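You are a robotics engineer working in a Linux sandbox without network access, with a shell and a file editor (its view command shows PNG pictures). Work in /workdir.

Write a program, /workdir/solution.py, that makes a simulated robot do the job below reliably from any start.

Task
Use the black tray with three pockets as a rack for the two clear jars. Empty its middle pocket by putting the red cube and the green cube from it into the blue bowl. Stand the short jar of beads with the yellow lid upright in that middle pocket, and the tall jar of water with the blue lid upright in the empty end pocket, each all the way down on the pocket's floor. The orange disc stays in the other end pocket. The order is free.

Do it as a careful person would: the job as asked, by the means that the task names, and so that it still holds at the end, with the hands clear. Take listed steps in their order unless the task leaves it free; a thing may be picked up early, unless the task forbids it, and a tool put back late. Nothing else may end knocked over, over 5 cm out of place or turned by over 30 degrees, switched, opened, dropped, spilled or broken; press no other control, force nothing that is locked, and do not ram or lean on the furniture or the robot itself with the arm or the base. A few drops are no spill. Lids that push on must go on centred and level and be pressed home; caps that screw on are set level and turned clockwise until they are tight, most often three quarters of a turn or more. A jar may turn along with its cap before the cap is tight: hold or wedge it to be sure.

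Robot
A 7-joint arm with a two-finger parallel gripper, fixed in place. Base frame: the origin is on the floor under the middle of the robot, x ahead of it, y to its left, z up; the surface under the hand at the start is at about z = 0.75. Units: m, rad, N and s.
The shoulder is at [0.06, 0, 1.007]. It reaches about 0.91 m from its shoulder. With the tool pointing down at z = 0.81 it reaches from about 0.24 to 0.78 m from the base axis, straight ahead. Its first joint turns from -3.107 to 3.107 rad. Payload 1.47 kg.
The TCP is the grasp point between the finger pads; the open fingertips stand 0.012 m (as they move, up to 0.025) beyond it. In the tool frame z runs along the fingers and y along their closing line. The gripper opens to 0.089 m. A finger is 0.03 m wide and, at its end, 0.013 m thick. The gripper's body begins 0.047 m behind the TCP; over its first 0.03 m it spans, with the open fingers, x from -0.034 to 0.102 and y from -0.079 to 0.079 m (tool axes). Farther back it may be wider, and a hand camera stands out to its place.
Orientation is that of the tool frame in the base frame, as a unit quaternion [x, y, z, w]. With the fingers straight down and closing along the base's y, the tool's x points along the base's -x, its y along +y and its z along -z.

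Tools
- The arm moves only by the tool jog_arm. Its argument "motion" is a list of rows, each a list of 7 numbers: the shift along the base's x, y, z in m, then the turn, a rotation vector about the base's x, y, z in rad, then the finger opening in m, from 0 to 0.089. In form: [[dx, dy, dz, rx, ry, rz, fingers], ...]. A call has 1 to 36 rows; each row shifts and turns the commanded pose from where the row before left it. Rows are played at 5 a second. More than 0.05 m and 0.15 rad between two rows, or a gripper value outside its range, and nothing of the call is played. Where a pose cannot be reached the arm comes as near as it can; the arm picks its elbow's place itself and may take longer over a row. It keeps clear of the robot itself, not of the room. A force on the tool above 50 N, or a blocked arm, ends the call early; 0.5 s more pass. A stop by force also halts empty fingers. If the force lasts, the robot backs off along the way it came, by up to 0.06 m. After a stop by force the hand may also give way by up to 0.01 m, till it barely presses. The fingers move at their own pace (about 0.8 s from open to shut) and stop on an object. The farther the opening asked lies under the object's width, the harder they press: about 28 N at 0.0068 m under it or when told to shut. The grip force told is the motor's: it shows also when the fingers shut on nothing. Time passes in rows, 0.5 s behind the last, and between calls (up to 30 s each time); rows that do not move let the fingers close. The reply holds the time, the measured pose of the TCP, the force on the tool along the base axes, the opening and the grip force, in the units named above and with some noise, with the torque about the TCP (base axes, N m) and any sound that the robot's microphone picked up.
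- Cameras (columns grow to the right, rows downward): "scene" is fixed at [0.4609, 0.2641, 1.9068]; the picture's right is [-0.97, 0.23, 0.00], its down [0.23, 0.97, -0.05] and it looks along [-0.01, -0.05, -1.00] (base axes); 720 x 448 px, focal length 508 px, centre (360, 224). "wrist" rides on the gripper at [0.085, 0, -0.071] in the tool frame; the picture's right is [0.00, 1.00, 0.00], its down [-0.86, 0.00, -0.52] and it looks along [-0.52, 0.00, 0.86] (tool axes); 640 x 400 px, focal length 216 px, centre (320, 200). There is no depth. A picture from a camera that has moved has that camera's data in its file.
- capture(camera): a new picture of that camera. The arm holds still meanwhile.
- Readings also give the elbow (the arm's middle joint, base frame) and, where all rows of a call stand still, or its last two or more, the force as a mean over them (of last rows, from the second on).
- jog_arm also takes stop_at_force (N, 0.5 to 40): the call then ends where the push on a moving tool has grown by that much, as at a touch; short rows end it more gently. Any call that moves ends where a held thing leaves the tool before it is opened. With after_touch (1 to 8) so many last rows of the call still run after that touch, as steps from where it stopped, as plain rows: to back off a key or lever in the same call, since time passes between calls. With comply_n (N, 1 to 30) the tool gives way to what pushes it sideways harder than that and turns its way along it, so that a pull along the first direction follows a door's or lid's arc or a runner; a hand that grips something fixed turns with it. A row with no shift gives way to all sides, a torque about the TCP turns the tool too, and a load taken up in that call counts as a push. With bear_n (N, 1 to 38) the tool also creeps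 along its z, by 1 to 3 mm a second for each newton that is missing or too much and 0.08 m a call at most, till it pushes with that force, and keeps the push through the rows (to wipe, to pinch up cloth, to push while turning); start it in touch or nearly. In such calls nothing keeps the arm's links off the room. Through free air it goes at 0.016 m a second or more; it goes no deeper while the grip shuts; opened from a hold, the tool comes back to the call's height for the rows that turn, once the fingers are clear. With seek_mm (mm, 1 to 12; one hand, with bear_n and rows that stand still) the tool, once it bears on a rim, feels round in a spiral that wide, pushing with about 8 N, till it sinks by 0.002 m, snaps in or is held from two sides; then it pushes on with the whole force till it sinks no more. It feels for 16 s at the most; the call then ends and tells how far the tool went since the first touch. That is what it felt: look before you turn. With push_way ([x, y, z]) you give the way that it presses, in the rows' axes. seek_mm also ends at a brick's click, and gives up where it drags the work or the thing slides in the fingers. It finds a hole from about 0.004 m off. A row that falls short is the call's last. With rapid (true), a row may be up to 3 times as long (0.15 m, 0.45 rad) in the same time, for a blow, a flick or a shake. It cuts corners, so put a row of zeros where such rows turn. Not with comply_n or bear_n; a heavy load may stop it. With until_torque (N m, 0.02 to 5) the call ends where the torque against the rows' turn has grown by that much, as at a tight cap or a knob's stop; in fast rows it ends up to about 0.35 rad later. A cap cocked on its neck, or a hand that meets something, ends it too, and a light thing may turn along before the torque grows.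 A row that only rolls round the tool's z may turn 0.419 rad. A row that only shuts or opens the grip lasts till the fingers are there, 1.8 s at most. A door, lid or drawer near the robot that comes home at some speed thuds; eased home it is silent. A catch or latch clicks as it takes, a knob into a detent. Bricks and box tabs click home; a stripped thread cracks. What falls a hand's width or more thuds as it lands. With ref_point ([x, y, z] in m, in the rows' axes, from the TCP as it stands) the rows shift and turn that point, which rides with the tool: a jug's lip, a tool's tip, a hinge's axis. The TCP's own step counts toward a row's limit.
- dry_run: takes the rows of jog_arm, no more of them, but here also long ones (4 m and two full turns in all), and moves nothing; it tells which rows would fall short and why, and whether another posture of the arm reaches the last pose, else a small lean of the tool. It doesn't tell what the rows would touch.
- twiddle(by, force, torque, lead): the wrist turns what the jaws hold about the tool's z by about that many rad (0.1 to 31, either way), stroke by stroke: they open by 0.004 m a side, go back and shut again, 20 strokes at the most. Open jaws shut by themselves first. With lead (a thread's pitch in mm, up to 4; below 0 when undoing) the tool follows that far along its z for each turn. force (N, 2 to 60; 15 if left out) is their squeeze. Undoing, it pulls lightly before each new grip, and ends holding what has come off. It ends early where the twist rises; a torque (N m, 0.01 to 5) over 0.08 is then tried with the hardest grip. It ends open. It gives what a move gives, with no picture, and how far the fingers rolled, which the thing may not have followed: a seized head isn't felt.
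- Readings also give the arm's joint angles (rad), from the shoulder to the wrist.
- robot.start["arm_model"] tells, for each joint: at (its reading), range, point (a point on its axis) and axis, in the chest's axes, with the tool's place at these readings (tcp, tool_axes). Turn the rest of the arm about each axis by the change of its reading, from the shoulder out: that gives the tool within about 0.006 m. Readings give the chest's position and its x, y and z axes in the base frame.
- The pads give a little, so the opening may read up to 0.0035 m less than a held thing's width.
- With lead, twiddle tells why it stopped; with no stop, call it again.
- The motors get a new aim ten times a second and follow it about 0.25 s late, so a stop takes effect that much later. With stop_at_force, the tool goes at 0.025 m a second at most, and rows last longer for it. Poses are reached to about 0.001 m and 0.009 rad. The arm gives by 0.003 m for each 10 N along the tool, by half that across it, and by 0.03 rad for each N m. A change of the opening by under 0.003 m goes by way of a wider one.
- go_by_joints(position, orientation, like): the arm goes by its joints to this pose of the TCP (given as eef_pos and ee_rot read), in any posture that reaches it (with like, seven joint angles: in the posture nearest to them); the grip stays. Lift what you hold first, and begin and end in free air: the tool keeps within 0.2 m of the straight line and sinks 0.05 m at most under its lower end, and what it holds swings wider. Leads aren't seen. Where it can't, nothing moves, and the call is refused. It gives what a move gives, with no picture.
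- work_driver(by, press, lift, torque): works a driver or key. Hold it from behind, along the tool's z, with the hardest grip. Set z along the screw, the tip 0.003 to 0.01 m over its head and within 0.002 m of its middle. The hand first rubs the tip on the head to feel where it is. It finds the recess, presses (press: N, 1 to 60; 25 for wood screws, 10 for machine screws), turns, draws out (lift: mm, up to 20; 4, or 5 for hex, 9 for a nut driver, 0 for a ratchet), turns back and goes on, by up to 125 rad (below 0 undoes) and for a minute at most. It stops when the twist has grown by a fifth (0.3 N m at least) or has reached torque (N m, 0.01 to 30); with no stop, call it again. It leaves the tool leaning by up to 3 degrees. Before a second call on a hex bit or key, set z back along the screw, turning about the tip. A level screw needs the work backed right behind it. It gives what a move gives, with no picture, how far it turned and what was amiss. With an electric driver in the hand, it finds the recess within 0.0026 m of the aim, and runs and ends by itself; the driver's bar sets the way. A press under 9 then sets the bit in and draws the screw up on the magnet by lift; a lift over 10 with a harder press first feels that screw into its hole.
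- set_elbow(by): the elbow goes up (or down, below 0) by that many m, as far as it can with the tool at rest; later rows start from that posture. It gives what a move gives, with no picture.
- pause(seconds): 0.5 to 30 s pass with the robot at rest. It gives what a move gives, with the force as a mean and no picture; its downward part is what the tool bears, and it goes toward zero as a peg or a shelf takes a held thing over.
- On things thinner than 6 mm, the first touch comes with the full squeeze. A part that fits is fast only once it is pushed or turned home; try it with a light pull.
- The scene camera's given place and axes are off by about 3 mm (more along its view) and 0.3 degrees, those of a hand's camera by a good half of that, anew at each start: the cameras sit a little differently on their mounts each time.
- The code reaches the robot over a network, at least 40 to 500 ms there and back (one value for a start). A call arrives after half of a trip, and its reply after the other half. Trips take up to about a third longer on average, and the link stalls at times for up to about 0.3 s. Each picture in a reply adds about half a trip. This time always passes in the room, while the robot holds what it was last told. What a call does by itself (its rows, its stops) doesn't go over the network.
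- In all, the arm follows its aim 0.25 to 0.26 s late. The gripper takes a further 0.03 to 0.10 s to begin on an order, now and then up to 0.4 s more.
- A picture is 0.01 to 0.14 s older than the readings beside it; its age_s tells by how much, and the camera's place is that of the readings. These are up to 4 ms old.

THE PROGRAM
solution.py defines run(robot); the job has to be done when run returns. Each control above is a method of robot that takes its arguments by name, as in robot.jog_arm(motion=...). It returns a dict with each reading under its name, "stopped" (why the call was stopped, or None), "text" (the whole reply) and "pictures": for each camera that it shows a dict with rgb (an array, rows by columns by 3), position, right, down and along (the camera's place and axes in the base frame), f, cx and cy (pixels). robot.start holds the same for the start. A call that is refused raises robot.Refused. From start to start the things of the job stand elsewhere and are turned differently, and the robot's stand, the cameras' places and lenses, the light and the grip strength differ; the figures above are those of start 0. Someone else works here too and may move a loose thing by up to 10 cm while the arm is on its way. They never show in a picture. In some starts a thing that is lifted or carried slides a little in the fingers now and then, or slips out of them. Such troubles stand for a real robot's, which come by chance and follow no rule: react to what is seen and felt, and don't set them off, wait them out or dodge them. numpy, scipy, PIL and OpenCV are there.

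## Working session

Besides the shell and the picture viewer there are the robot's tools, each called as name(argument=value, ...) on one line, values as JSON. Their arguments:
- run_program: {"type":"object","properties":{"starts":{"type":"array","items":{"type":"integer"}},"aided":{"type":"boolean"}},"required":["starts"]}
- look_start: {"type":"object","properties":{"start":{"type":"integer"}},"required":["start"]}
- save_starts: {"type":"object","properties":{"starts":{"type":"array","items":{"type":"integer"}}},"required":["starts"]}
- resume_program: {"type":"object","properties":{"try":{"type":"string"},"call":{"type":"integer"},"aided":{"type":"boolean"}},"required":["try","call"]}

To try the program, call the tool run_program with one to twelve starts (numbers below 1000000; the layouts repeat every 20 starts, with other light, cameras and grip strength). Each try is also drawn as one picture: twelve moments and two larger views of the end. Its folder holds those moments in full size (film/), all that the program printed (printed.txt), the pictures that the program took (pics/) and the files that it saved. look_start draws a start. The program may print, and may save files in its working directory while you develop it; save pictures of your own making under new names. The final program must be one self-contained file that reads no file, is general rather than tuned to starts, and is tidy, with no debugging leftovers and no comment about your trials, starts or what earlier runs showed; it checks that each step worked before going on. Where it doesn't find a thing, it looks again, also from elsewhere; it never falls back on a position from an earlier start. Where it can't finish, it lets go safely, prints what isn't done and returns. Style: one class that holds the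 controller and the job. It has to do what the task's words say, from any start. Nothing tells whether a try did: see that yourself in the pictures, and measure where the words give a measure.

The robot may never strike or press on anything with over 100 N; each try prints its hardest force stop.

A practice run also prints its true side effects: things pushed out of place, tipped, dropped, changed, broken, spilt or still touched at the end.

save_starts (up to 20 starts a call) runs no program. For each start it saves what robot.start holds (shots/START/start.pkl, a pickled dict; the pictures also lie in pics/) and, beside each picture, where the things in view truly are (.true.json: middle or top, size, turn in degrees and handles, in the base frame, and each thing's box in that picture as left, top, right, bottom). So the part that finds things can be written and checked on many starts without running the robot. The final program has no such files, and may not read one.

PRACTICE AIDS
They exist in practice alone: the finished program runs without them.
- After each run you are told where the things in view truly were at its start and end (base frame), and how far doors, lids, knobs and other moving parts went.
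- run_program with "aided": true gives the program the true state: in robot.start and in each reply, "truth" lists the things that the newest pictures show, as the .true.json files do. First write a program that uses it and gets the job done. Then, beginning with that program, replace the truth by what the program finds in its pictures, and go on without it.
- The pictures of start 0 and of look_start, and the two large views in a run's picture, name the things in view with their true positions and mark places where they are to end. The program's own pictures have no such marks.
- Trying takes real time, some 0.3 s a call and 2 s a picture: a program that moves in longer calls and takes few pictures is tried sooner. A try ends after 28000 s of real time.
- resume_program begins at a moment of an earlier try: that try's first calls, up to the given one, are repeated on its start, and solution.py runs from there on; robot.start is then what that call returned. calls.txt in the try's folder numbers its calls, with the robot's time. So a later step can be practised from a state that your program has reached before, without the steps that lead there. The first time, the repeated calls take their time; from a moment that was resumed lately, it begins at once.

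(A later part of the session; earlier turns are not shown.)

run_program(starts=[60,61,63,65,66,67,70,71,73,74,76,78], aided=true)

```text
start 60: the program ran to its end; ended at 189 s after 128 calls; force stops 0; side effects: none; picture: runs/010_start60/film.png
truly, at the start (base frame, m): wooden cube middle [0.525, 0.242, 0.766], turned -45.0 degrees; sample bowl middle [0.502, 0.488, 0.773], turned 0.0 degrees; wooden cube middle [0.493, 0.211, 0.766], turned -45.0 degrees; bead jar middle [0.25, 0.419, 0.796], turned 10.0 degrees; sorting tray middle compartment top [0.509, 0.226, 0.753], turned -45.0 degrees; water jar middle [0.821, 0.0, 0.824], turned -59.0 degrees; sorting tray right compartment top [0.561, 0.174, 0.753], turned -45.0 degrees; bead jar lid middle [0.25, 0.419, 0.839], turned 10.0 degrees
truly, at the end (base frame, m): wooden cube middle [0.516, 0.495, 0.769], turned -42.0 degrees; sample bowl middle [0.505, 0.486, 0.773], turned -1.0 degrees; wooden cube middle [0.498, 0.475, 0.769], turned -42.0 degrees; bead jar middle [0.507, 0.227, 0.8], turned -11.0 degrees; water jar middle [0.558, 0.172, 0.828], turned -16.0 degrees; bead jar lid middle [0.507, 0.227, 0.843], turned -11.0 degrees; water jar lid middle [0.558, 0.172, 0.898], turned -16.0 degrees; sponge middle [0.636, 0.396, 0.766]; cleaning cloth middle [0.401, 0.602, 0.763]; disc piece middle [0.457, 0.279, 0.756], turned -45.0 degrees; black sorting tray middle [0.509, 0.226, 0.766], turned -45.0 degrees; trainer mains plug middle [0.747, 0.314, 0.795], turned -45.0 degrees; spray bottle middle [0.502, 0.813, 0.885], turned -45.0 degrees
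truly, parts that move: left latch lever turns from 0 (shut) to 110 (open) degrees: -0 at the start, -0 to -0 on the way, -0 at the end; carrying handle turns from 0 (shut) to 90 (open) degrees: -0 at the start, -0 to -0 on the way, -0 at the end; left latch loop turns from 0 (shut) to 170 (open) degrees: 0 at the start, 0 to 0 on the way, 0 at the end
Trouble: the water jar slipped out.
Done: both cubes are in the bowl and both jars stand in their pockets.

start 61: the program ran to its end; ended at 171 s after 115 calls; force stops 0; side effects: none; picture: runs/010_start61/film.png
truly, at the start (base frame, m): wooden cube middle [0.312, 0.383, 0.766], turned -45.0 degrees; sample bowl middle [0.472, 0.685, 0.773], turned 140.0 degrees; wooden cube middle [0.281, 0.352, 0.766], turned -45.0 degrees; bead jar middle [0.122, 0.443, 0.796], turned 105.0 degrees; sorting tray middle compartment top [0.297, 0.368, 0.753], turned -45.0 degrees; water jar middle [0.617, 0.096, 0.824], turned 117.0 degrees; sorting tray right compartment top [0.349, 0.315, 0.753], turned -45.0 degrees; bead jar lid middle [0.122, 0.443, 0.839], turned 105.0 degrees; black sorting tray middle [0.297, 0.368, 0.766], turned -45.0 degrees; disc piece middle [0.245, 0.42, 0.756], turned -45.0 degrees; sponge middle [0.424, 0.538, 0.766]; trainer mains plug middle [0.534, 0.456, 0.795], turned -45.0 degrees
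truly, at the end (base frame, m): wooden cube middle [0.477, 0.699, 0.769], turned -31.0 degrees; sample bowl middle [0.472, 0.685, 0.773], turned 140.0 degrees; wooden cube middle [0.467, 0.673, 0.769], turned -36.0 degrees; bead jar middle [0.296, 0.368, 0.8], turned 68.0 degrees; water jar middle [0.348, 0.316, 0.828], turned 152.0 degrees; sponge middle [0.424, 0.538, 0.766]; trainer mains plug middle [0.534, 0.456, 0.795], turned -45.0 degrees; top right parts cabinet drawer middle [0.655, 0.956, 0.958], slid to 0.0 (shut 0.0, open 0.125); water jar lid middle [0.348, 0.316, 0.898], turned 152.0 degrees; bead jar lid middle [0.296, 0.368, 0.843], turned 68.0 degrees; spray bottle middle [0.29, 0.955, 0.885], turned -45.0 degrees; middle right parts cabinet drawer middle [0.655, 0.956, 0.871], slid to 0.0 (shut 0.0, open 0.125); cleaning cloth middle [0.189, 0.743, 0.763]; top middle parts cabinet drawer middle [0.568, 1.042, 0.958], slid to 0.0 (shut 0.0, open 0.125); disc piece middle [0.245, 0.42, 0.756], turned -45.0 degrees
truly, parts that move: left latch lever turns from 0 (shut) to 110 (open) degrees: -0 at the start, -0 to -0 on the way, -0 at the end; left latch loop turns from 0 (shut) to 170 (open) degrees: 0 at the start, 0 to 0 on the way, 0 at the end; ribbon cable turns from -70 (shut) to 70 (open) degrees: 0 at the start, 0 to 0 on the way, 0 at the end; carrying handle turns from 0 (shut) to 90 (open) degrees: -0 at the start, -0 to -0 on the way, -0 at the end; top right parts cabinet drawer slides from 0 (shut) to 125 (open) mm: 0 at the start, 0 to 0 on the way, 0 at the end; middle right parts cabinet drawer slides from 0 (shut) to 125 (open) mm: 0 at the start, 0 to 0 on the way, 0 at the end; top middle parts cabinet drawer slides from 0 (shut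) to 125 (open) mm: 0 at the start, 0 to 0 on the way, 0 at the end; bottom right parts cabinet drawer slides from 0 (shut) to 125 (open) mm: 0 at the start, 0 to 0 on the way, 0 at the end
Done: both cubes are in the bowl and both jars stand in their pockets.

start 63: the program ran to its end; ended at 534 s after 251 calls; force stops 0; side effects: none; picture: runs/010_start63/film.png
truly, at the start (base frame, m): wooden cube middle [0.56, 0.207, 0.766], turned -45.0 degrees; sample bowl middle [0.71, 0.501, 0.773], turned 54.0 degrees; wooden cube middle [0.529, 0.176, 0.766], turned -45.0 degrees; bead jar middle [0.29, 0.408, 0.796], turned -117.0 degrees; sorting tray middle compartment top [0.544, 0.191, 0.753], turned -45.0 degrees; water jar middle [0.73, 0.104, 0.824], turned 109.0 degrees; sorting tray right compartment top [0.596, 0.139, 0.753], turned -45.0 degrees; black sorting tray middle [0.544, 0.191, 0.766], turned -45.0 degrees; water jar lid middle [0.73, 0.104, 0.894], turned 109.0 degrees; disc piece middle [0.493, 0.244, 0.756], turned -45.0 degrees
truly, at the end (base frame, m): wooden cube middle [0.72, 0.508, 0.769], turned -59.0 degrees; sample bowl middle [0.71, 0.501, 0.773], turned 54.0 degrees; wooden cube middle [0.573, 0.205, 0.766], turned -56.0 degrees; bead jar middle [0.29, 0.408, 0.796], turned -117.0 degrees; sorting tray middle compartment top [0.534, 0.206, 0.753], turned -56.0 degrees; water jar middle [0.568, 0.142, 0.828], turned 128.0 degrees; sorting tray right compartment top [0.575, 0.144, 0.753], turned -56.0 degrees; sponge middle [0.672, 0.361, 0.766]; trainer mains plug middle [0.782, 0.279, 0.795], turned -45.0 degrees; water jar lid middle [0.568, 0.142, 0.898], turned 128.0 degrees; cleaning cloth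 middle [0.437, 0.566, 0.763]; top right parts cabinet drawer middle [0.902, 0.779, 0.958], slid to 0.0 (shut 0.0, open 0.125); spray bottle middle [0.537, 0.778, 0.885], turned -45.0 degrees; disc piece middle [0.492, 0.272, 0.756], turned -58.0 degrees; black sorting tray middle [0.534, 0.206, 0.766], turned -56.0 degrees; top middle parts cabinet drawer middle [0.816, 0.866, 0.958], slid to 0.0 (shut 0.0, open 0.125)
truly, parts that move: left latch loop turns from 0 (shut) to 170 (open) degrees: 0 at the start, 0 to 0 on the way, 0 at the end; top right parts cabinet drawer slides from 0 (shut) to 125 (open) mm: 0 at the start, 0 to 0 on the way, 0 at the end; middle right parts cabinet drawer slides from 0 (shut) to 125 (open) mm: 0 at the start, 0 to 0 on the way, 0 at the end; bottom right parts cabinet drawer slides from 0 (shut) to 125 (open) mm: 0 at the start, 0 to 0 on the way, 0 at the end; middle middle parts cabinet drawer slides from 0 (shut) to 125 (open) mm: 0 at the start, 0 to 0 on the way, 0 at the end; top middle parts cabinet drawer slides from 0 (shut) to 125 (open) mm: 0 at the start, 0 to 0 on the way, 0 at the end; left latch lever turns from 0 (shut) to 110 (open) degrees: -0 at the start, -0 to -0 on the way, -0 at the end
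Trouble: the fingers did not shut on the green cube.
Trouble: the fingers did not shut on the green cube.
Trouble: the fingers did not shut on the green cube.
Trouble: the fingers did not shut on the green cube.
Trouble: the fingers did not shut on the green cube.
Trouble: the fingers did not shut on the green cube.
Trouble: the pocket for the bead jar is not empty.
Trouble: the pocket for the bead jar is not empty.
Trouble: the pocket for the bead jar is not empty.
Trouble: the pocket for the bead jar is not empty.
Trouble: the pocket for the bead jar is not empty.
Trouble: the pocket for the bead jar is not empty.
Trouble: the fingers did not shut on the green cube.
Trouble: the fingers did not shut on the green cube.
Trouble: the fingers did not shut on the green cube.
Trouble: the fingers did not shut on the green cube.
Trouble: the fingers did not shut on the green cube.
Trouble: the fingers did not shut on the green cube.
Trouble: the pocket for the bead jar is not empty.
Trouble: the pocket for the bead jar is not empty.
Trouble: the pocket for the bead jar is not empty.
Trouble: the pocket for the bead jar is not empty.
Trouble: the pocket for the bead jar is not empty.
Trouble: the pocket for the bead jar is not empty.
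Not done: the green cube is not in the bowl.
Not done: the bead jar is not in its pocket.

start 65: the program ran to its end; ended at 192 s after 116 calls; force stops 0; side effects: none; picture: runs/010_start65/film.png
truly, at the start (base frame, m): wooden cube middle [0.489, 0.277, 0.766], turned -45.0 degrees; sample bowl middle [0.522, 0.605, 0.773], turned -151.0 degrees; wooden cube middle [0.458, 0.246, 0.766], turned -45.0 degrees; bead jar middle [0.24, 0.366, 0.796], turned 175.0 degrees; sorting tray middle compartment top [0.474, 0.262, 0.753], turned -45.0 degrees; water jar middle [0.676, -0.083, 0.824], turned -97.0 degrees; sorting tray right compartment top [0.525, 0.209, 0.753], turned -45.0 degrees; bead jar lid middle [0.24, 0.366, 0.839], turned 175.0 degrees; disc piece middle [0.422, 0.314, 0.756], turned -45.0 degrees; black sorting tray middle [0.474, 0.262, 0.766], turned -45.0 degrees; cleaning cloth middle [0.366, 0.637, 0.763]
truly, at the end (base frame, m): wooden cube middle [0.532, 0.617, 0.769], turned -36.0 degrees; sample bowl middle [0.522, 0.605, 0.773], turned -151.0 degrees; wooden cube middle [0.517, 0.597, 0.769], turned -34.0 degrees; bead jar middle [0.475, 0.263, 0.8], turned 156.0 degrees; sorting tray middle compartment top [0.474, 0.262, 0.753], turned -45.0 degrees; water jar middle [0.525, 0.208, 0.828], turned -41.0 degrees; spray bottle trigger middle [0.44, 0.875, 0.975], turned to -0.0 degrees (shut 0.0, open 20.0); cleaning cloth middle [0.366, 0.637, 0.763]; spray bottle middle [0.466, 0.849, 0.885], turned -45.0 degrees; sponge middle [0.601, 0.432, 0.766]; bead jar lid middle [0.475, 0.263, 0.843], turned 156.0 degrees; water jar lid middle [0.525, 0.208, 0.898], turned -41.0 degrees; trainer mains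 plug middle [0.711, 0.35, 0.795], turned -45.0 degrees; disc piece middle [0.422, 0.314, 0.756], turned -45.0 degrees; top right parts cabinet drawer middle [0.832, 0.85, 0.958], slid to 0.0 (shut 0.0, open 0.125); top middle parts cabinet drawer middle [0.745, 0.936, 0.958], slid to 0.0 (shut 0.0, open 0.125)
truly, parts that move: left latch lever turns from 0 (shut) to 110 (open) degrees: -0 at the start, -0 to -0 on the way, -0 at the end; left latch loop turns from 0 (shut) to 170 (open) degrees: 0 at the start, 0 to 0 on the way, 0 at the end; top right parts cabinet drawer slides from 0 (shut) to 125 (open) mm: 0 at the start, 0 to 0 on the way, 0 at the end; top middle parts cabinet drawer slides from 0 (shut) to 125 (open) mm: 0 at the start, 0 to 0 on the way, 0 at the end; middle right parts cabinet drawer slides from 0 (shut) to 125 (open) mm: 0 at the start, 0 to 0 on the way, 0 at the end; bottom right parts cabinet drawer slides from 0 (shut) to 125 (open) mm: 0 at the start, 0 to 0 on the way, 0 at the end; bottom middle parts cabinet drawer slides from 0 (shut) to 125 (open) mm: 0 at the start, 0 to 0 on the way, 0 at the end; middle middle parts cabinet drawer slides from 0 (shut) to 125 (open) mm: 0 at the start, 0 to 0 on the way, 0 at the end
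Done: both cubes are in the bowl and both jars stand in their pockets.

start 66: the program ran to its end; ended at 183 s after 116 calls; force stops 0; side effects: none; picture: runs/010_start66/film.png
truly, at the start (base frame, m): wooden cube middle [0.525, 0.171, 0.766], turned -45.0 degrees; sample bowl middle [0.713, 0.45, 0.773], turned 36.0 degrees; wooden cube middle [0.493, 0.14, 0.766], turned -45.0 degrees; bead jar middle [0.352, 0.161, 0.796], turned -95.0 degrees; sorting tray middle compartment top [0.509, 0.156, 0.753], turned -45.0 degrees; water jar middle [0.749, -0.21, 0.824], turned -17.0 degrees; sorting tray right compartment top [0.561, 0.103, 0.753], turned -45.0 degrees; bead jar lid middle [0.352, 0.161, 0.839], turned -96.0 degrees; disc piece middle [0.457, 0.208, 0.756], turned -45.0 degrees; black sorting tray middle [0.509, 0.156, 0.766], turned -45.0 degrees; sponge middle [0.636, 0.325, 0.766]; cleaning cloth middle [0.402, 0.531, 0.763]; trainer mains plug middle [0.747, 0.243, 0.795], turned -45.0 degrees
truly, at the end (base frame, m): wooden cube middle [0.724, 0.457, 0.769], turned -50.0 degrees; sample bowl middle [0.713, 0.45, 0.773], turned 37.0 degrees; wooden cube middle [0.696, 0.443, 0.772], turned -52.0 degrees; bead jar middle [0.508, 0.157, 0.8], turned -79.0 degrees; sorting tray middle compartment top [0.509, 0.156, 0.753], turned -45.0 degrees; water jar middle [0.561, 0.104, 0.828], turned 45.0 degrees; sorting tray right compartment top [0.561, 0.103, 0.753], turned -45.0 degrees; sponge middle [0.636, 0.325, 0.766]; trainer mains plug middle [0.747, 0.243, 0.795], turned -45.0 degrees; top right parts cabinet drawer middle [0.867, 0.743, 0.958], slid to 0.0 (shut 0.0, open 0.125); water jar lid middle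 [0.561, 0.104, 0.898], turned 45.0 degrees; bead jar lid middle [0.508, 0.157, 0.843], turned -79.0 degrees; middle right parts cabinet drawer middle [0.867, 0.743, 0.871], slid to 0.0 (shut 0.0, open 0.125); spray bottle middle [0.502, 0.742, 0.885], turned -45.0 degrees; top middle parts cabinet drawer middle [0.781, 0.83, 0.958], slid to 0.0 (shut 0.0, open 0.125); cleaning cloth middle [0.402, 0.531, 0.763]
truly, parts that move: left latch lever turns from 0 (shut) to 110 (open) degrees: -0 at the start, -0 to -0 on the way, -0 at the end; carrying handle turns from 0 (shut) to 90 (open) degrees: -0 at the start, -0 to -0 on the way, -0 at the end; left latch loop turns from 0 (shut) to 170 (open) degrees: 0 at the start, 0 to 0 on the way, 0 at the end; top right parts cabinet drawer slides from 0 (shut) to 125 (open) mm: 0 at the start, 0 to 0 on the way, 0 at the end; middle right parts cabinet drawer slides from 0 (shut) to 125 (open) mm: 0 at the start, 0 to 0 on the way, 0 at the end; plant leaves turns from -30 (shut) to 30 (open) degrees: -1 at the start, -1 to -1 on the way, -1 at the end; bottom right parts cabinet drawer slides from 0 (shut) to 125 (open) mm: 0 at the start, 0 to 0 on the way, 0 at the end; top middle parts cabinet drawer slides from 0 (shut) to 125 (open) mm: 0 at the start, 0 to 0 on the way, 0 at the end
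Done: both cubes are in the bowl and both jars stand in their pockets.

start 67: the program ran to its end; ended at 188 s after 116 calls; force stops 0; side effects: none; picture: runs/010_start67/film.png
truly, at the start (base frame, m): wooden cube middle [0.489, 0.206, 0.766], turned -45.0 degrees; sample bowl middle [0.554, 0.552, 0.773], turned 133.0 degrees; wooden cube middle [0.458, 0.175, 0.766], turned -45.0 degrees; bead jar middle [0.176, 0.392, 0.796], turned -40.0 degrees; sorting tray middle compartment top [0.474, 0.191, 0.753], turned -45.0 degrees; water jar middle [0.757, -0.132, 0.824], turned 126.0 degrees; sorting tray right compartment top [0.526, 0.138, 0.753], turned -45.0 degrees; bead jar lid middle [0.176, 0.392, 0.839], turned -40.0 degrees; disc piece middle [0.422, 0.243, 0.756], turned -45.0 degrees; cleaning cloth middle [0.366, 0.566, 0.763]; black sorting tray middle [0.474, 0.191, 0.766], turned -45.0 degrees; sponge middle [0.601, 0.361, 0.766]; spray bottle trigger middle [0.441, 0.804, 0.975], turned to -0.0 degrees (shut 0.0, open 20.0)
truly, at the end (base frame, m): wooden cube middle [0.565, 0.565, 0.772], turned -41.0 degrees; sample bowl middle [0.555, 0.553, 0.773], turned 133.0 degrees; wooden cube middle [0.547, 0.535, 0.773], turned -49.0 degrees; bead jar middle [0.474, 0.19, 0.8], turned -65.0 degrees; sorting tray middle compartment top [0.474, 0.191, 0.753], turned -45.0 degrees; water jar middle [0.524, 0.136, 0.828], turned -179.0 degrees; sorting tray right compartment top [0.526, 0.138, 0.753], turned -45.0 degrees; spray bottle trigger middle [0.441, 0.804, 0.975], turned to -0.0 degrees (shut 0.0, open 20.0); spray bottle middle [0.467, 0.778, 0.885], turned -45.0 degrees; sponge middle [0.601, 0.361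, 0.766]; cleaning cloth middle [0.366, 0.566, 0.763]; trainer mains plug middle [0.711, 0.279, 0.795], turned -45.0 degrees; bead jar lid middle [0.474, 0.19, 0.843], turned -65.0 degrees; top right parts cabinet drawer middle [0.832, 0.779, 0.958], slid to 0.0 (shut 0.0, open 0.125); top middle parts cabinet drawer middle [0.745, 0.865, 0.958], slid to 0.0 (shut 0.0, open 0.125); water jar lid middle [0.524, 0.136, 0.898], turned -179.0 degrees
truly, parts that move: spray bottle trigger turns from 0 (shut) to 20 (open) degrees: -0 at the start, -0 to -0 on the way, -0 at the end; left latch lever turns from 0 (shut) to 110 (open) degrees: -0 at the start, -0 to -0 on the way, -0 at the end; left latch loop turns from 0 (shut) to 170 (open) degrees: 0 at the start, 0 to 0 on the way, 0 at the end; carrying handle turns from 0 (shut) to 90 (open) degrees: -0 at the start, -0 to -0 on the way, -0 at the end; top right parts cabinet drawer slides from 0 (shut) to 125 (open) mm: 0 at the start, 0 to 0 on the way, 0 at the end; top middle parts cabinet drawer slides from 0 (shut) to 125 (open) mm: 0 at the start, 0 to 0 on the way, 0 at the end; middle right parts cabinet drawer slides from 0 (shut) to 125 (open) mm: 0 at the start, 0 to 0 on the way, 0 at the end; bottom right parts cabinet drawer slides from 0 (shut) to 125 (open) mm: 0 at the start, 0 to 0 on the way, 0 at the end
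Done: both cubes are in the bowl and both jars stand in their pockets.

start 70: the program ran to its end; ended at 225 s after 117 calls; force stops 0; side effects: none; picture: runs/010_start70/film.png
truly, at the start (base frame, m): wooden cube middle [0.489, 0.277, 0.766], turned -45.0 degrees; sample bowl middle [0.352, 0.64, 0.774], turned -127.0 degrees; wooden cube middle [0.458, 0.246, 0.766], turned -45.0 degrees; bead jar middle [0.132, 0.561, 0.796], turned 138.0 degrees; sorting tray middle compartment top [0.474, 0.262, 0.753], turned -45.0 degrees; water jar middle [0.607, 0.013, 0.824], turned 120.0 degrees; sorting tray right compartment top [0.525, 0.209, 0.753], turned -45.0 degrees; bead jar lid middle [0.132, 0.561, 0.839], turned 138.0 degrees; disc piece middle [0.422, 0.314, 0.756], turned -45.0 degrees; black sorting tray middle [0.474, 0.262, 0.766], turned -45.0 degrees; cleaning cloth middle [0.37, 0.637, 0.763]; sponge middle [0.601, 0.432, 0.766]
truly, at the end (base frame, m): wooden cube middle [0.359, 0.643, 0.78], turned -18.0 degrees; sample bowl middle [0.358, 0.639, 0.773], turned -128.0 degrees; wooden cube middle [0.343, 0.617, 0.779], turned -20.0 degrees; bead jar middle [0.473, 0.262, 0.8], turned 100.0 degrees; water jar middle [0.524, 0.208, 0.828], turned 164.0 degrees; cleaning cloth middle [0.376, 0.636, 0.762]; spray bottle middle [0.466, 0.849, 0.885], turned -45.0 degrees; bead jar lid middle [0.473, 0.262, 0.843], turned 100.0 degrees; sponge middle [0.601, 0.432, 0.766]; disc piece middle [0.422, 0.314, 0.756], turned -45.0 degrees
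Done: both cubes are in the bowl and both jars stand in their pockets.

start 71: the program ran to its end; ended at 175 s after 115 calls; force stops 0; side effects: none; picture: runs/010_start71/film.png
truly, at the start (base frame, m): wooden cube middle [0.454, 0.242, 0.766], turned -45.0 degrees; sample bowl middle [0.457, 0.625, 0.773], turned -135.0 degrees; wooden cube middle [0.423, 0.211, 0.766], turned -45.0 degrees; bead jar middle [0.233, 0.46, 0.796], turned 72.0 degrees; sorting tray middle compartment top [0.438, 0.226, 0.753], turned -45.0 degrees; water jar middle [0.593, 0.006, 0.824], turned -98.0 degrees; sorting tray right compartment top [0.49, 0.174, 0.753], turned -45.0 degrees; water jar lid middle [0.593, 0.006, 0.894], turned -98.0 degrees; black sorting tray middle [0.438, 0.226, 0.766], turned -45.0 degrees; disc piece middle [0.386, 0.279, 0.756], turned -45.0 degrees
truly, at the end (base frame, m): wooden cube middle [0.464, 0.634, 0.769], turned -34.0 degrees; sample bowl middle [0.457, 0.625, 0.773], turned -135.0 degrees; wooden cube middle [0.446, 0.61, 0.772], turned -31.0 degrees; bead jar middle [0.437, 0.226, 0.8], turned 52.0 degrees; water jar middle [0.488, 0.171, 0.828], turned -53.0 degrees; spray bottle trigger middle [0.405, 0.839, 0.975], turned to -0.0 degrees (shut 0.0, open 20.0); spray bottle middle [0.431, 0.813, 0.885], turned -45.0 degrees; cleaning cloth middle [0.331, 0.602, 0.763]; sponge middle [0.566, 0.396, 0.766]; top middle parts cabinet drawer middle [0.71, 0.901, 0.958], slid to 0.0 (shut 0.0, open 0.125); bead jar lid middle [0.437, 0.226, 0.843], turned 52.0 degrees; top right parts cabinet drawer middle [0.796, 0.814, 0.958], slid to 0.0 (shut 0.0, open 0.125)
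truly, parts that move: top middle parts cabinet drawer slides from 0 (shut) to 125 (open) mm: 0 at the start, 0 to 0 on the way, 0 at the end; top right parts cabinet drawer slides from 0 (shut) to 125 (open) mm: 0 at the start, 0 to 0 on the way, 0 at the end; middle middle parts cabinet drawer slides from 0 (shut) to 125 (open) mm: 0 at the start, 0 to 0 on the way, 0 at the end; bottom middle parts cabinet drawer slides from 0 (shut) to 125 (open) mm: 0 at the start, 0 to 0 on the way, 0 at the end; middle right parts cabinet drawer slides from 0 (shut) to 125 (open) mm: 0 at the start, 0 to 0 on the way, 0 at the end; bottom right parts cabinet drawer slides from 0 (shut) to 125 (open) mm: 0 at the start, 0 to 0 on the way, 0 at the end; spray bottle trigger turns from 0 (shut) to 20 (open) degrees: -0 at the start, -0 to -0 on the way, -0 at the end
Done: both cubes are in the bowl and both jars stand in their pockets.

start 73: the program ran to its end; ended at 198 s after 127 calls; force stops 0; side effects: none; picture: runs/010_start73/film.png
truly, at the start (base frame, m): wooden cube middle [0.56, 0.277, 0.766], turned -45.0 degrees; sample bowl middle [0.575, 0.586, 0.773], turned -31.0 degrees; wooden cube middle [0.529, 0.246, 0.766], turned -45.0 degrees; bead jar middle [0.29, 0.459, 0.796], turned -11.0 degrees; sorting tray middle compartment top [0.544, 0.262, 0.753], turned -45.0 degrees; water jar middle [0.635, 0.067, 0.824], turned 75.0 degrees; sorting tray right compartment top [0.596, 0.209, 0.753], turned -45.0 degrees; water jar lid middle [0.635, 0.067, 0.894], turned 75.0 degrees; black sorting tray middle [0.544, 0.262, 0.766], turned -45.0 degrees; disc piece middle [0.493, 0.314, 0.756], turned -45.0 degrees
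truly, at the end (base frame, m): wooden cube middle [0.587, 0.596, 0.769], turned -42.0 degrees; sample bowl middle [0.575, 0.586, 0.773], turned -31.0 degrees; wooden cube middle [0.567, 0.574, 0.769], turned -42.0 degrees; bead jar middle [0.544, 0.261, 0.8], turned -30.0 degrees; sorting tray middle compartment top [0.544, 0.262, 0.753], turned -45.0 degrees; water jar middle [0.595, 0.21, 0.828], turned 114.0 degrees; spray bottle trigger middle [0.511, 0.875, 0.975], turned to -0.0 degrees (shut 0.0, open 20.0); cleaning cloth middle [0.437, 0.637, 0.763]; sponge middle [0.672, 0.432, 0.766]; spray bottle middle [0.537, 0.849, 0.885], turned -45.0 degrees; bead jar lid middle [0.544, 0.261, 0.843], turned -30.0 degrees; water jar lid middle [0.595, 0.21, 0.898], turned 114.0 degrees; disc piece middle [0.493, 0.314, 0.756], turned -45.0 degrees; trainer mains plug middle [0.782, 0.35, 0.795], turned -45.0 degrees; black sorting tray middle [0.544, 0.262, 0.766], turned -45.0 degrees
truly, parts that move: spray bottle trigger turns from 0 (shut) to 20 (open) degrees: -0 at the start, -0 to -0 on the way, -0 at the end; top right parts cabinet drawer slides from 0 (shut) to 125 (open) mm: 0 at the start, 0 to 0 on the way, 0 at the end; middle right parts cabinet drawer slides from 0 (shut) to 125 (open) mm: 0 at the start, 0 to 0 on the way, 0 at the end; bottom right parts cabinet drawer slides from 0 (shut) to 125 (open) mm: 0 at the start, 0 to 0 on the way, 0 at the end; left latch lever turns from 0 (shut) to 110 (open) degrees: -0 at the start, -0 to -0 on the way, -0 at the end
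Trouble: the bead jar slipped out.
Done: both cubes are in the bowl and both jars stand in their pockets.

start 74: the program ran to its end; ended at 188 s after 114 calls; force stops 0; side effects: none; picture: runs/010_start74/film.png
truly, at the start (base frame, m): wooden cube middle [0.489, 0.207, 0.766], turned -45.0 degrees; sample bowl middle [0.492, 0.485, 0.773], turned 64.0 degrees; wooden cube middle [0.458, 0.176, 0.766], turned -45.0 degrees; bead jar middle [0.26, 0.318, 0.796], turned 89.0 degrees; sorting tray middle compartment top [0.474, 0.191, 0.753], turned -45.0 degrees; water jar middle [0.536, -0.025, 0.824], turned 91.0 degrees; sorting tray right compartment top [0.526, 0.139, 0.753], turned -45.0 degrees; bead jar lid middle [0.26, 0.318, 0.839], turned 89.0 degrees; water jar lid middle [0.536, -0.025, 0.894], turned 91.0 degrees; disc piece middle [0.422, 0.244, 0.756], turned -45.0 degrees; black sorting tray middle [0.474, 0.191, 0.766], turned -45.0 degrees
truly, at the end (base frame, m): wooden cube middle [0.5, 0.495, 0.769], turned -39.0 degrees; sample bowl middle [0.492, 0.484, 0.773], turned 66.0 degrees; wooden cube middle [0.485, 0.472, 0.769], turned -39.0 degrees; bead jar middle [0.475, 0.191, 0.8], turned 76.0 degrees; sorting tray middle compartment top [0.474, 0.191, 0.753], turned -45.0 degrees; water jar middle [0.525, 0.136, 0.828], turned 139.0 degrees; cleaning cloth middle [0.366, 0.566, 0.763]; bead jar lid middle [0.475, 0.191, 0.843], turned 76.0 degrees; sponge middle [0.601, 0.361, 0.766]; spray bottle trigger middle [0.44, 0.804, 0.975], turned to -0.0 degrees (shut 0.0, open 20.0); water jar lid middle [0.525, 0.136, 0.898], turned 139.0 degrees; disc piece middle [0.422, 0.244, 0.756], turned -45.0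 degrees; spray bottle middle [0.466, 0.778, 0.885], turned -45.0 degrees; black sorting tray middle [0.474, 0.191, 0.766], turned -45.0 degrees; trainer mains plug middle [0.711, 0.279, 0.795], turned -45.0 degrees
truly, parts that move: spray bottle trigger turns from 0 (shut) to 20 (open) degrees: -0 at the start, -0 to -0 on the way, -0 at the end
Done: both cubes are in the bowl and both jars stand in their pockets.

start 76: the program ran to its end; ended at 6 s after 1 calls; force stops 0; side effects: none; picture: runs/010_start76/film.png
truly, at the start (base frame, m): wooden cube middle [0.525, 0.242, 0.766], turned -45.0 degrees; sample bowl middle [0.556, 0.635, 0.773], turned -24.0 degrees; wooden cube middle [0.493, 0.211, 0.766], turned -45.0 degrees; bead jar middle [0.174, 0.426, 0.796], turned -151.0 degrees; sorting tray middle compartment top [0.509, 0.226, 0.753], turned -45.0 degrees; water jar middle [0.738, 0.03, 0.824], turned -130.0 degrees; sorting tray right compartment top [0.561, 0.174, 0.753], turned -45.0 degrees; water jar lid middle [0.738, 0.03, 0.894], turned -130.0 degrees
truly, at the end (base frame, m): wooden cube middle [0.525, 0.242, 0.766], turned -45.0 degrees; sample bowl middle [0.556, 0.635, 0.773], turned -24.0 degrees; wooden cube middle [0.493, 0.211, 0.766], turned -45.0 degrees; bead jar middle [0.174, 0.426, 0.796], turned -151.0 degrees; sorting tray middle compartment top [0.509, 0.226, 0.753], turned -45.0 degrees; water jar middle [0.738, 0.03, 0.824], turned -130.0 degrees; sorting tray right compartment top [0.561, 0.174, 0.753], turned -45.0 degrees; water jar lid middle [0.738, 0.03, 0.894], turned -130.0 degrees; black sorting tray middle [0.509, 0.226, 0.766], turned -45.0 degrees; disc piece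 middle [0.457, 0.279, 0.756], turned -45.0 degrees
Trouble: a pose was out of reach.
Not done: the red cube is not in the bowl.
Not done: the green cube is not in the bowl.
Not done: the bead jar is not in its pocket.
Not done: the water jar is not in its pocket.

start 78: the program ran to its end; ended at 173 s after 114 calls; force stops 0; side effects: none; picture: runs/010_start78/film.png
truly, at the start (base frame, m): wooden cube middle [0.454, 0.242, 0.766], turned -45.0 degrees; sample bowl middle [0.372, 0.536, 0.777], turned -120.0 degrees; wooden cube middle [0.423, 0.211, 0.766], turned -45.0 degrees; bead jar middle [0.191, 0.461, 0.796], turned -32.0 degrees; sorting tray middle compartment top [0.438, 0.226, 0.753], turned -45.0 degrees; water jar middle [0.636, 0.076, 0.824], turned 36.0 degrees; sorting tray right compartment top [0.49, 0.174, 0.753], turned -45.0 degrees; bead jar lid middle [0.191, 0.461, 0.839], turned -32.0 degrees; cleaning cloth middle [0.328, 0.602, 0.763]; disc piece middle [0.386, 0.279, 0.756], turned -45.0 degrees; spray bottle trigger middle [0.405, 0.839, 0.975], turned to -0.0 degrees (shut 0.0, open 20.0)
truly, at the end (base frame, m): wooden cube middle [0.38, 0.538, 0.777], turned -27.0 degrees; sample bowl middle [0.357, 0.545, 0.777], turned -121.0 degrees; wooden cube middle [0.341, 0.547, 0.777], turned -29.0 degrees; bead jar middle [0.438, 0.227, 0.8], turned -62.0 degrees; water jar middle [0.488, 0.173, 0.828], turned 74.0 degrees; cleaning cloth middle [0.32, 0.606, 0.763]; spray bottle trigger middle [0.405, 0.839, 0.975], turned to -0.0 degrees (shut 0.0, open 20.0); bead jar lid middle [0.438, 0.227, 0.843], turned -62.0 degrees; spray bottle middle [0.431, 0.813, 0.885], turned -45.0 degrees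; disc piece middle [0.386, 0.279, 0.756], turned -45.0 degrees; sponge middle [0.566, 0.396, 0.766]; water jar lid middle [0.488, 0.173, 0.898], turned 74.0 degrees; black sorting tray middle [0.438, 0.226, 0.766], turned -45.0 degrees
truly, parts that move: spray bottle trigger turns from 0 (shut) to 20 (open) degrees: -0 at the start, -0 to -0 on the way, -0 at the end; left latch lever turns from 0 (shut) to 110 (open) degrees: -0 at the start, -0 to -0 on the way, -0 at the end; left latch loop turns from 0 (shut) to 170 (open) degrees: 0 at the start, 0 to 0 on the way, 0 at the end
Done: both cubes are in the bowl and both jars stand in their pockets.
```

```bash
cd /workdir && cat runs/010_start76/log.txt; cat runs/010_start76/calls.txt | head; python3 dev/sum.py 010 | grep -v "TROUBLE the pocket" | cut -c1-190 | head -120
```

```text
1 move<move<travel 21 t 6.2 [0.419, 0.0427, 1.1078] j [2.5, -1.5, -0.6, 1.8, -1.2, 2.7, -3.1] F [0.0, 0.7, 0.2] g 0.089  [('out of reach, approached as far as the arm can', "row 15 (row 15: the arm would meet the robot's body; short by 0.009 m and 0.105 rad)")]
TROUBLE a pose was out of reach
END set() 3.354342279
1 6.2 s jog_arm
== 010_start60 ['calib True [-0.1 -0.2  3.5 -0.9  2.1  2.3] 0.7511'] 999281
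   155 TROUBLE the water jar slipped out
== 010_start61 ['calib True [ 1.2 -2.5 -1.2 -0.3 -0.1  1.5] 0.7509'] 539022
== 010_start63 ['calib True [-1.2 -0.5  0.8 -1.6  0.8 -2.3] 0.7509'] 958708
   75   MOVED wooden cube [0.037 0.023 0.   ] to [0.566, 0.199, 0.766] tilt 0 tcp [0.53  0.176 0.843] held None
   89 TROUBLE the fingers did not shut on the green cube
   93   MOVED wooden cube [ 0.005 -0.005  0.   ] to [0.571, 0.194, 0.766] tilt 0 tcp [0.534 0.186 0.952] held None
   94   MOVED black sorting tray [-0.003  0.007  0.   ] to [0.541, 0.198, 0.766] tilt 0 tcp [0.534 0.186 0.952] held None
   95   MOVED disc piece [-0.004  0.007  0.   ] to [0.489, 0.251, 0.756] tilt 0 tcp [0.534 0.186 0.952] held None
   112 TROUBLE the fingers did not shut on the green cube
   131 TROUBLE the fingers did not shut on the green cube
   135   MOVED wooden cube [-0.003  0.003  0.   ] to [0.566, 0.2, 0.766] tilt 0 tcp [0.534 0.184 0.952] held None
   136   MOVED black sorting tray [-0.003  0.003  0.   ] to [0.535, 0.203, 0.766] tilt 0 tcp [0.534 0.184 0.952] held None
   137   MOVED disc piece [-0.004  0.003  0.   ] to [0.482, 0.255, 0.756] tilt 0 tcp [0.534 0.184 0.952] held None
   154 TROUBLE the fingers did not shut on the green cube
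   173 TROUBLE the fingers did not shut on the green cube
   192 TROUBLE the fingers did not shut on the green cube
   306 TROUBLE the fingers did not shut on the green cube
   310   MOVED wooden cube [0.005 0.005 0.   ] to [0.57, 0.206, 0.766] tilt 0 tcp [0.529 0.186 0.953] held None
   311   MOVED water jar [-0.003 -0.004  0.   ] to [0.581, 0.145, 0.828] tilt 0 tcp [0.529 0.186 0.953] held None
   312   MOVED black sorting tray [-0.003 -0.003  0.   ] to [0.531, 0.201, 0.766] tilt 0 tcp [0.529 0.186 0.953] held None
   313   MOVED disc piece [-0.004 -0.004  0.   ] to [0.477, 0.252, 0.756] tilt 0 tcp [0.529 0.186 0.953] held None
   329 TROUBLE the fingers did not shut on the green cube
   349 TROUBLE the fingers did not shut on the green cube
   353   MOVED wooden cube [-0.003 -0.003  0.   ] to [0.565, 0.202, 0.766] tilt 0 tcp [0.535 0.19  0.951] held None
   354   MOVED water jar [-0.02  -0.005  0.   ] to [0.559, 0.139, 0.828] tilt 0 tcp [0.535 0.19  0.951] held None
   355   MOVED black sorting tray [-0.004  0.004  0.   ] to [0.525, 0.203, 0.766] tilt 0 tcp [0.535 0.19  0.951] held None
   356   MOVED disc piece [0.008 0.017 0.   ] to [0.483, 0.267, 0.756] tilt 0 tcp [0.535 0.19  0.951] held None
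   374 TROUBLE the fingers did not shut on the green cube
   378   MOVED wooden cube [0.006 0.002 0.   ] to [0.571, 0.204, 0.766] tilt 0 tcp [0.53  0.187 0.949] held None
   379   MOVED water jar [0.006 0.002 0.   ] to [0.565, 0.141, 0.828] tilt 0 tcp [0.53  0.187 0.949] held None
   380   MOVED black sorting tray [0.006 0.002 0.   ] to [0.531, 0.205, 0.766] tilt 0 tcp [0.53  0.187 0.949] held None
   381   MOVED disc piece [0.007 0.003 0.   ] to [0.49, 0.27, 0.756] tilt 0 tcp [0.53  0.187 0.949] held None
   398 TROUBLE the fingers did not shut on the green cube
   417 TROUBLE the fingers did not shut on the green cube
== 010_start65 ['calib True [ 0.1  0.8 -4.2 -0.3  1.4 -2.4] 0.7514'] 192865
== 010_start66 ['calib True [ 1.3 -0.5 -0.5 -0.1  0.2  0.3] 0.751'] 203825
== 010_start67 ['calib True [ 1.4  1.   0.9 -0.2  1.9  2.2] 0.7514'] 628132
== 010_start70 ['calib True [-1.1 -0.7  1.4 -0.8  2.9  0.4] 0.7516'] 366482
   96   MOVED sample bowl [0.005 0.    0.   ] to [0.358, 0.639, 0.773] tilt 0 tcp [0.327 0.596 0.95 ] held None
== 010_start71 ['calib True [-0.1  1.2 -3.6  1.5 -3.5  1.5] 0.7512'] 297127
== 010_start73 ['calib True [ 0.9 -0.3  1.7  0.   3.2 -0.5] 0.7513'] 998856
   116 TROUBLE the bead jar slipped out
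   120   MOVED bead jar [-0.004  0.001  0.   ] to [0.286, 0.46, 0.796] tilt 0 tcp [0.514 0.243 0.949] held None
   141   held [ -1.   -0.4 -24.4] tilt 0
== 010_start74 ['calib True [ 0.2  1.3  0.2 -0.1 -0.6 -1.8] 0.7509'] 766827
== 010_start76 [] 342279
   0 1 move<move<travel 21 t 6.2 [0.419, 0.0427, 1.1078] j [2.5, -1.5, -0.6, 1.8, -1.2, 2.7, -3.1] F [0.0, 0.7, 0.2] g 0.089  [('out of reach, approached as far as the arm can
   1 TROUBLE a pose was out of reach
== 010_start78 ['calib True [-1.5 -1.3 -0.8 -0.2 -5.7 -2.4] 0.7512'] 919073
   61   MOVED sample bowl [-0.012  0.008  0.   ] to [0.36, 0.544, 0.777] tilt 8 tcp [0.357 0.515 0.951] held None
```

```bash
cd /workdir && awk '/ATTEMPT green/{c++} c>=1 && c<=2' runs/010_start63/log.txt | cut -c1-230 | head -70
```

```text
ATTEMPT green cube
45 move<travel<locate 13 t 82.6 [0.4929, 0.1625, 0.9496] j [0.6, -0.3, -0.2, 2.6, -0.2, 0.3, 0.2] F [0.4, -0.7, -0.6] g 0.0883  
46 PIC 14 wrist observe<locate<attempt
   see! green cube [0.5285 0.1757 0.7544 0.7906] 0.9 err [-0.5 -0.3]
   see tray [ 0.544   0.1919  0.7509 -0.784 ] 1.0 err [0.  0.9]
   plan {'score': 0.0026, 'room': 0.0044, 'pose': [0.5285, 0.1757, 0.7853, 0.7906, 0.0], 'gap': 0.034}
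   plan {'score': 0.0026, 'room': 0.0044, 'pose': [0.5285, 0.1757, 0.7853, 0.7906, 0.0], 'gap': 0.034}
47 move<travel<approach 9 t 86.1 [0.5282, 0.1756, 0.9497] j [0.7, 0.1, -0.4, 2.0, 0.1, 1.1, -0.5] F [0.4, -0.2, -0.2] g 0.0344  
48 move<travel<approach 4 t 87.6 [0.5304, 0.1763, 0.8433] j [0.7, 0.3, -0.4, 2.1, 0.2, 0.8, -0.5] F [-0.1, -0.5, 0.3] g 0.0344  
  MOVED wooden cube [0.037 0.023 0.   ] to [0.566, 0.199, 0.766] tilt 0 tcp [0.53  0.176 0.843] held None
49 PIC 15 wrist observe<approach<pick
   see! green cube [0.5663 0.1996 0.7544 0.7347] 0.91 err [0.3 0.6]
   see tray [ 0.5439  0.1913  0.7509 -0.7828] 1.0 err [-0.1  0.3]
   plan {'score': 0.0025, 'room': 0.0035, 'pose': [0.5719, 0.1934, 0.7853, 0.7347, 0.0], 'gap': 0.05}
50 move<travel<approach 2 t 89.6 [0.5703, 0.1937, 0.8472] j [0.7, 0.4, -0.4, 1.9, 0.2, 0.9, -0.5] F [1.2, -0.4, 0.1] g 0.0501  
51 PIC 16 wrist observe<approach<pick
   see! green cube [0.5662 0.1993 0.7544 0.7401] 0.83 err [0.2 0.3]
   see tray [ 0.5435  0.1913  0.7509 -0.7827] 1.0 err [-0.5  0.3]
   plan {'score': 0.0025, 'room': 0.0041, 'pose': [0.5719, 0.1931, 0.7853, 0.7401, 0.0], 'gap': 0.05}
52 move<travel<approach 1 t 91.3 [0.5722, 0.1925, 0.8396] j [0.7, 0.4, -0.4, 1.9, 0.2, 0.9, -0.5] F [-0.5, 0.3, -0.1] g 0.0501  
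53 shift<lower<pick 2 t 94.2 [0.5731, 0.1941, 0.7871] j [0.7, 0.5, -0.3, 1.9, 0.2, 0.7, -0.5] F [-0.2, -0.4, -0.9] g 0.0501  
54 set_fingers<grasp<pick 1 t 100.0 [0.5733, 0.194, 0.7878] j [0.7, 0.5, -0.3, 1.9, 0.2, 0.7, -0.5] F [-1.3, 0.2, 2.9] g 0.0274  
55 set_fingers<grasp<pick 1 t 101.3 [0.5734, 0.194, 0.7868] j [0.7, 0.5, -0.3, 1.9, 0.2, 0.7, -0.5] F [-0.3, -0.8, 0.9] g 0.0499  
TROUBLE the fingers did not shut on the green cube
ATTEMPT green cube
56 shift<rise<travel 6 t 103.3 [0.571, 0.1924, 0.9502] j [0.7, 0.3, -0.4, 1.8, 0.1, 1.1, -0.5] F [-0.4, 0.7, -0.1] g 0.0499  
57 move<travel<locate 8 t 105.7 [0.5336, 0.1863, 0.9517] j [0.7, -0.1, -0.3, 2.5, -0.1, 0.3, 0.1] F [0.0, 0.2, 0.2] g 0.089  
  MOVED wooden cube [ 0.005 -0.005  0.   ] to [0.571, 0.194, 0.766] tilt 0 tcp [0.534 0.186 0.952] held None
  MOVED black sorting tray [-0.003  0.007  0.   ] to [0.541, 0.198, 0.766] tilt 0 tcp [0.534 0.186 0.952] held None
  MOVED disc piece [-0.004  0.007  0.   ] to [0.489, 0.251, 0.756] tilt 0 tcp [0.534 0.186 0.952] held None
58 PIC 17 wrist observe<locate<attempt
   see! green cube [0.5708 0.1941 0.7544 0.745 ] 0.93 err [-0.2  0.1]
   see tray [ 0.5403  0.1979  0.7509 -0.8257] 0.96 err [-0.7 -0.1]
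   see disc [0.4883 0.2506 0.7544 0.    ] 0.92 err [-0.7 -0.4]
   plan {'score': 0.0029, 'room': 0.0095, 'pose': [0.5708, 0.1941, 0.7853, 0.745, 0.0], 'gap': 0.05}
   plan {'score': 0.0029, 'room': 0.0095, 'pose': [0.5708, 0.1941, 0.7853, 0.745, 0.0], 'gap': 0.05}
59 move<travel<approach 8 t 108.8 [0.571, 0.1938, 0.9497] j [0.8, 0.3, -0.4, 1.8, 0.1, 1.1, -0.5] F [0.4, -1.2, -0.7] g 0.0502  
60 move<travel<approach 4 t 110.3 [0.5715, 0.1962, 0.8472] j [0.7, 0.4, -0.4, 1.9, 0.2, 0.9, -0.5] F [0.5, 0.3, -0.8] g 0.0502  
61 PIC 18 wrist observe<approach<pick
   see! green cube [0.571  0.1941 0.7544 0.7533] 0.84 err [-0.   0.1]
   see tray [ 0.5399  0.1977  0.7509 -0.8259] 1.0 err [-1.1 -0.3]
   plan {'score': 0.0029, 'room': 0.0088, 'pose': [0.571, 0.1941, 0.7853, 0.7533, 0.0], 'gap': 0.05}
62 move<travel<approach 1 t 111.9 [0.5704, 0.1935, 0.8402] j [0.7, 0.4, -0.4, 1.9, 0.2, 0.9, -0.5] F [0.5, -0.3, 0.1] g 0.0502  
63 shift<lower<pick 2 t 114.9 [0.5696, 0.1943, 0.7848] j [0.7, 0.5, -0.3, 1.9, 0.3, 0.7, -0.6] F [-0.3, 0.1, -0.2] g 0.0502  
64 set_fingers<grasp<pick 1 t 120.6 [0.5696, 0.1946, 0.7852] j [0.7, 0.5, -0.3, 1.9, 0.3, 0.7, -0.6] F [-0.5, 0.1, 2.1] g 0.0275  
65 set_fingers<grasp<pick 1 t 121.9 [0.5696, 0.1946, 0.7852] j [0.7, 0.5, -0.3, 1.9, 0.3, 0.7, -0.6] F [0.2, 0.6, -0.7] g 0.05  
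TROUBLE the fingers did not shut on the green cube
```

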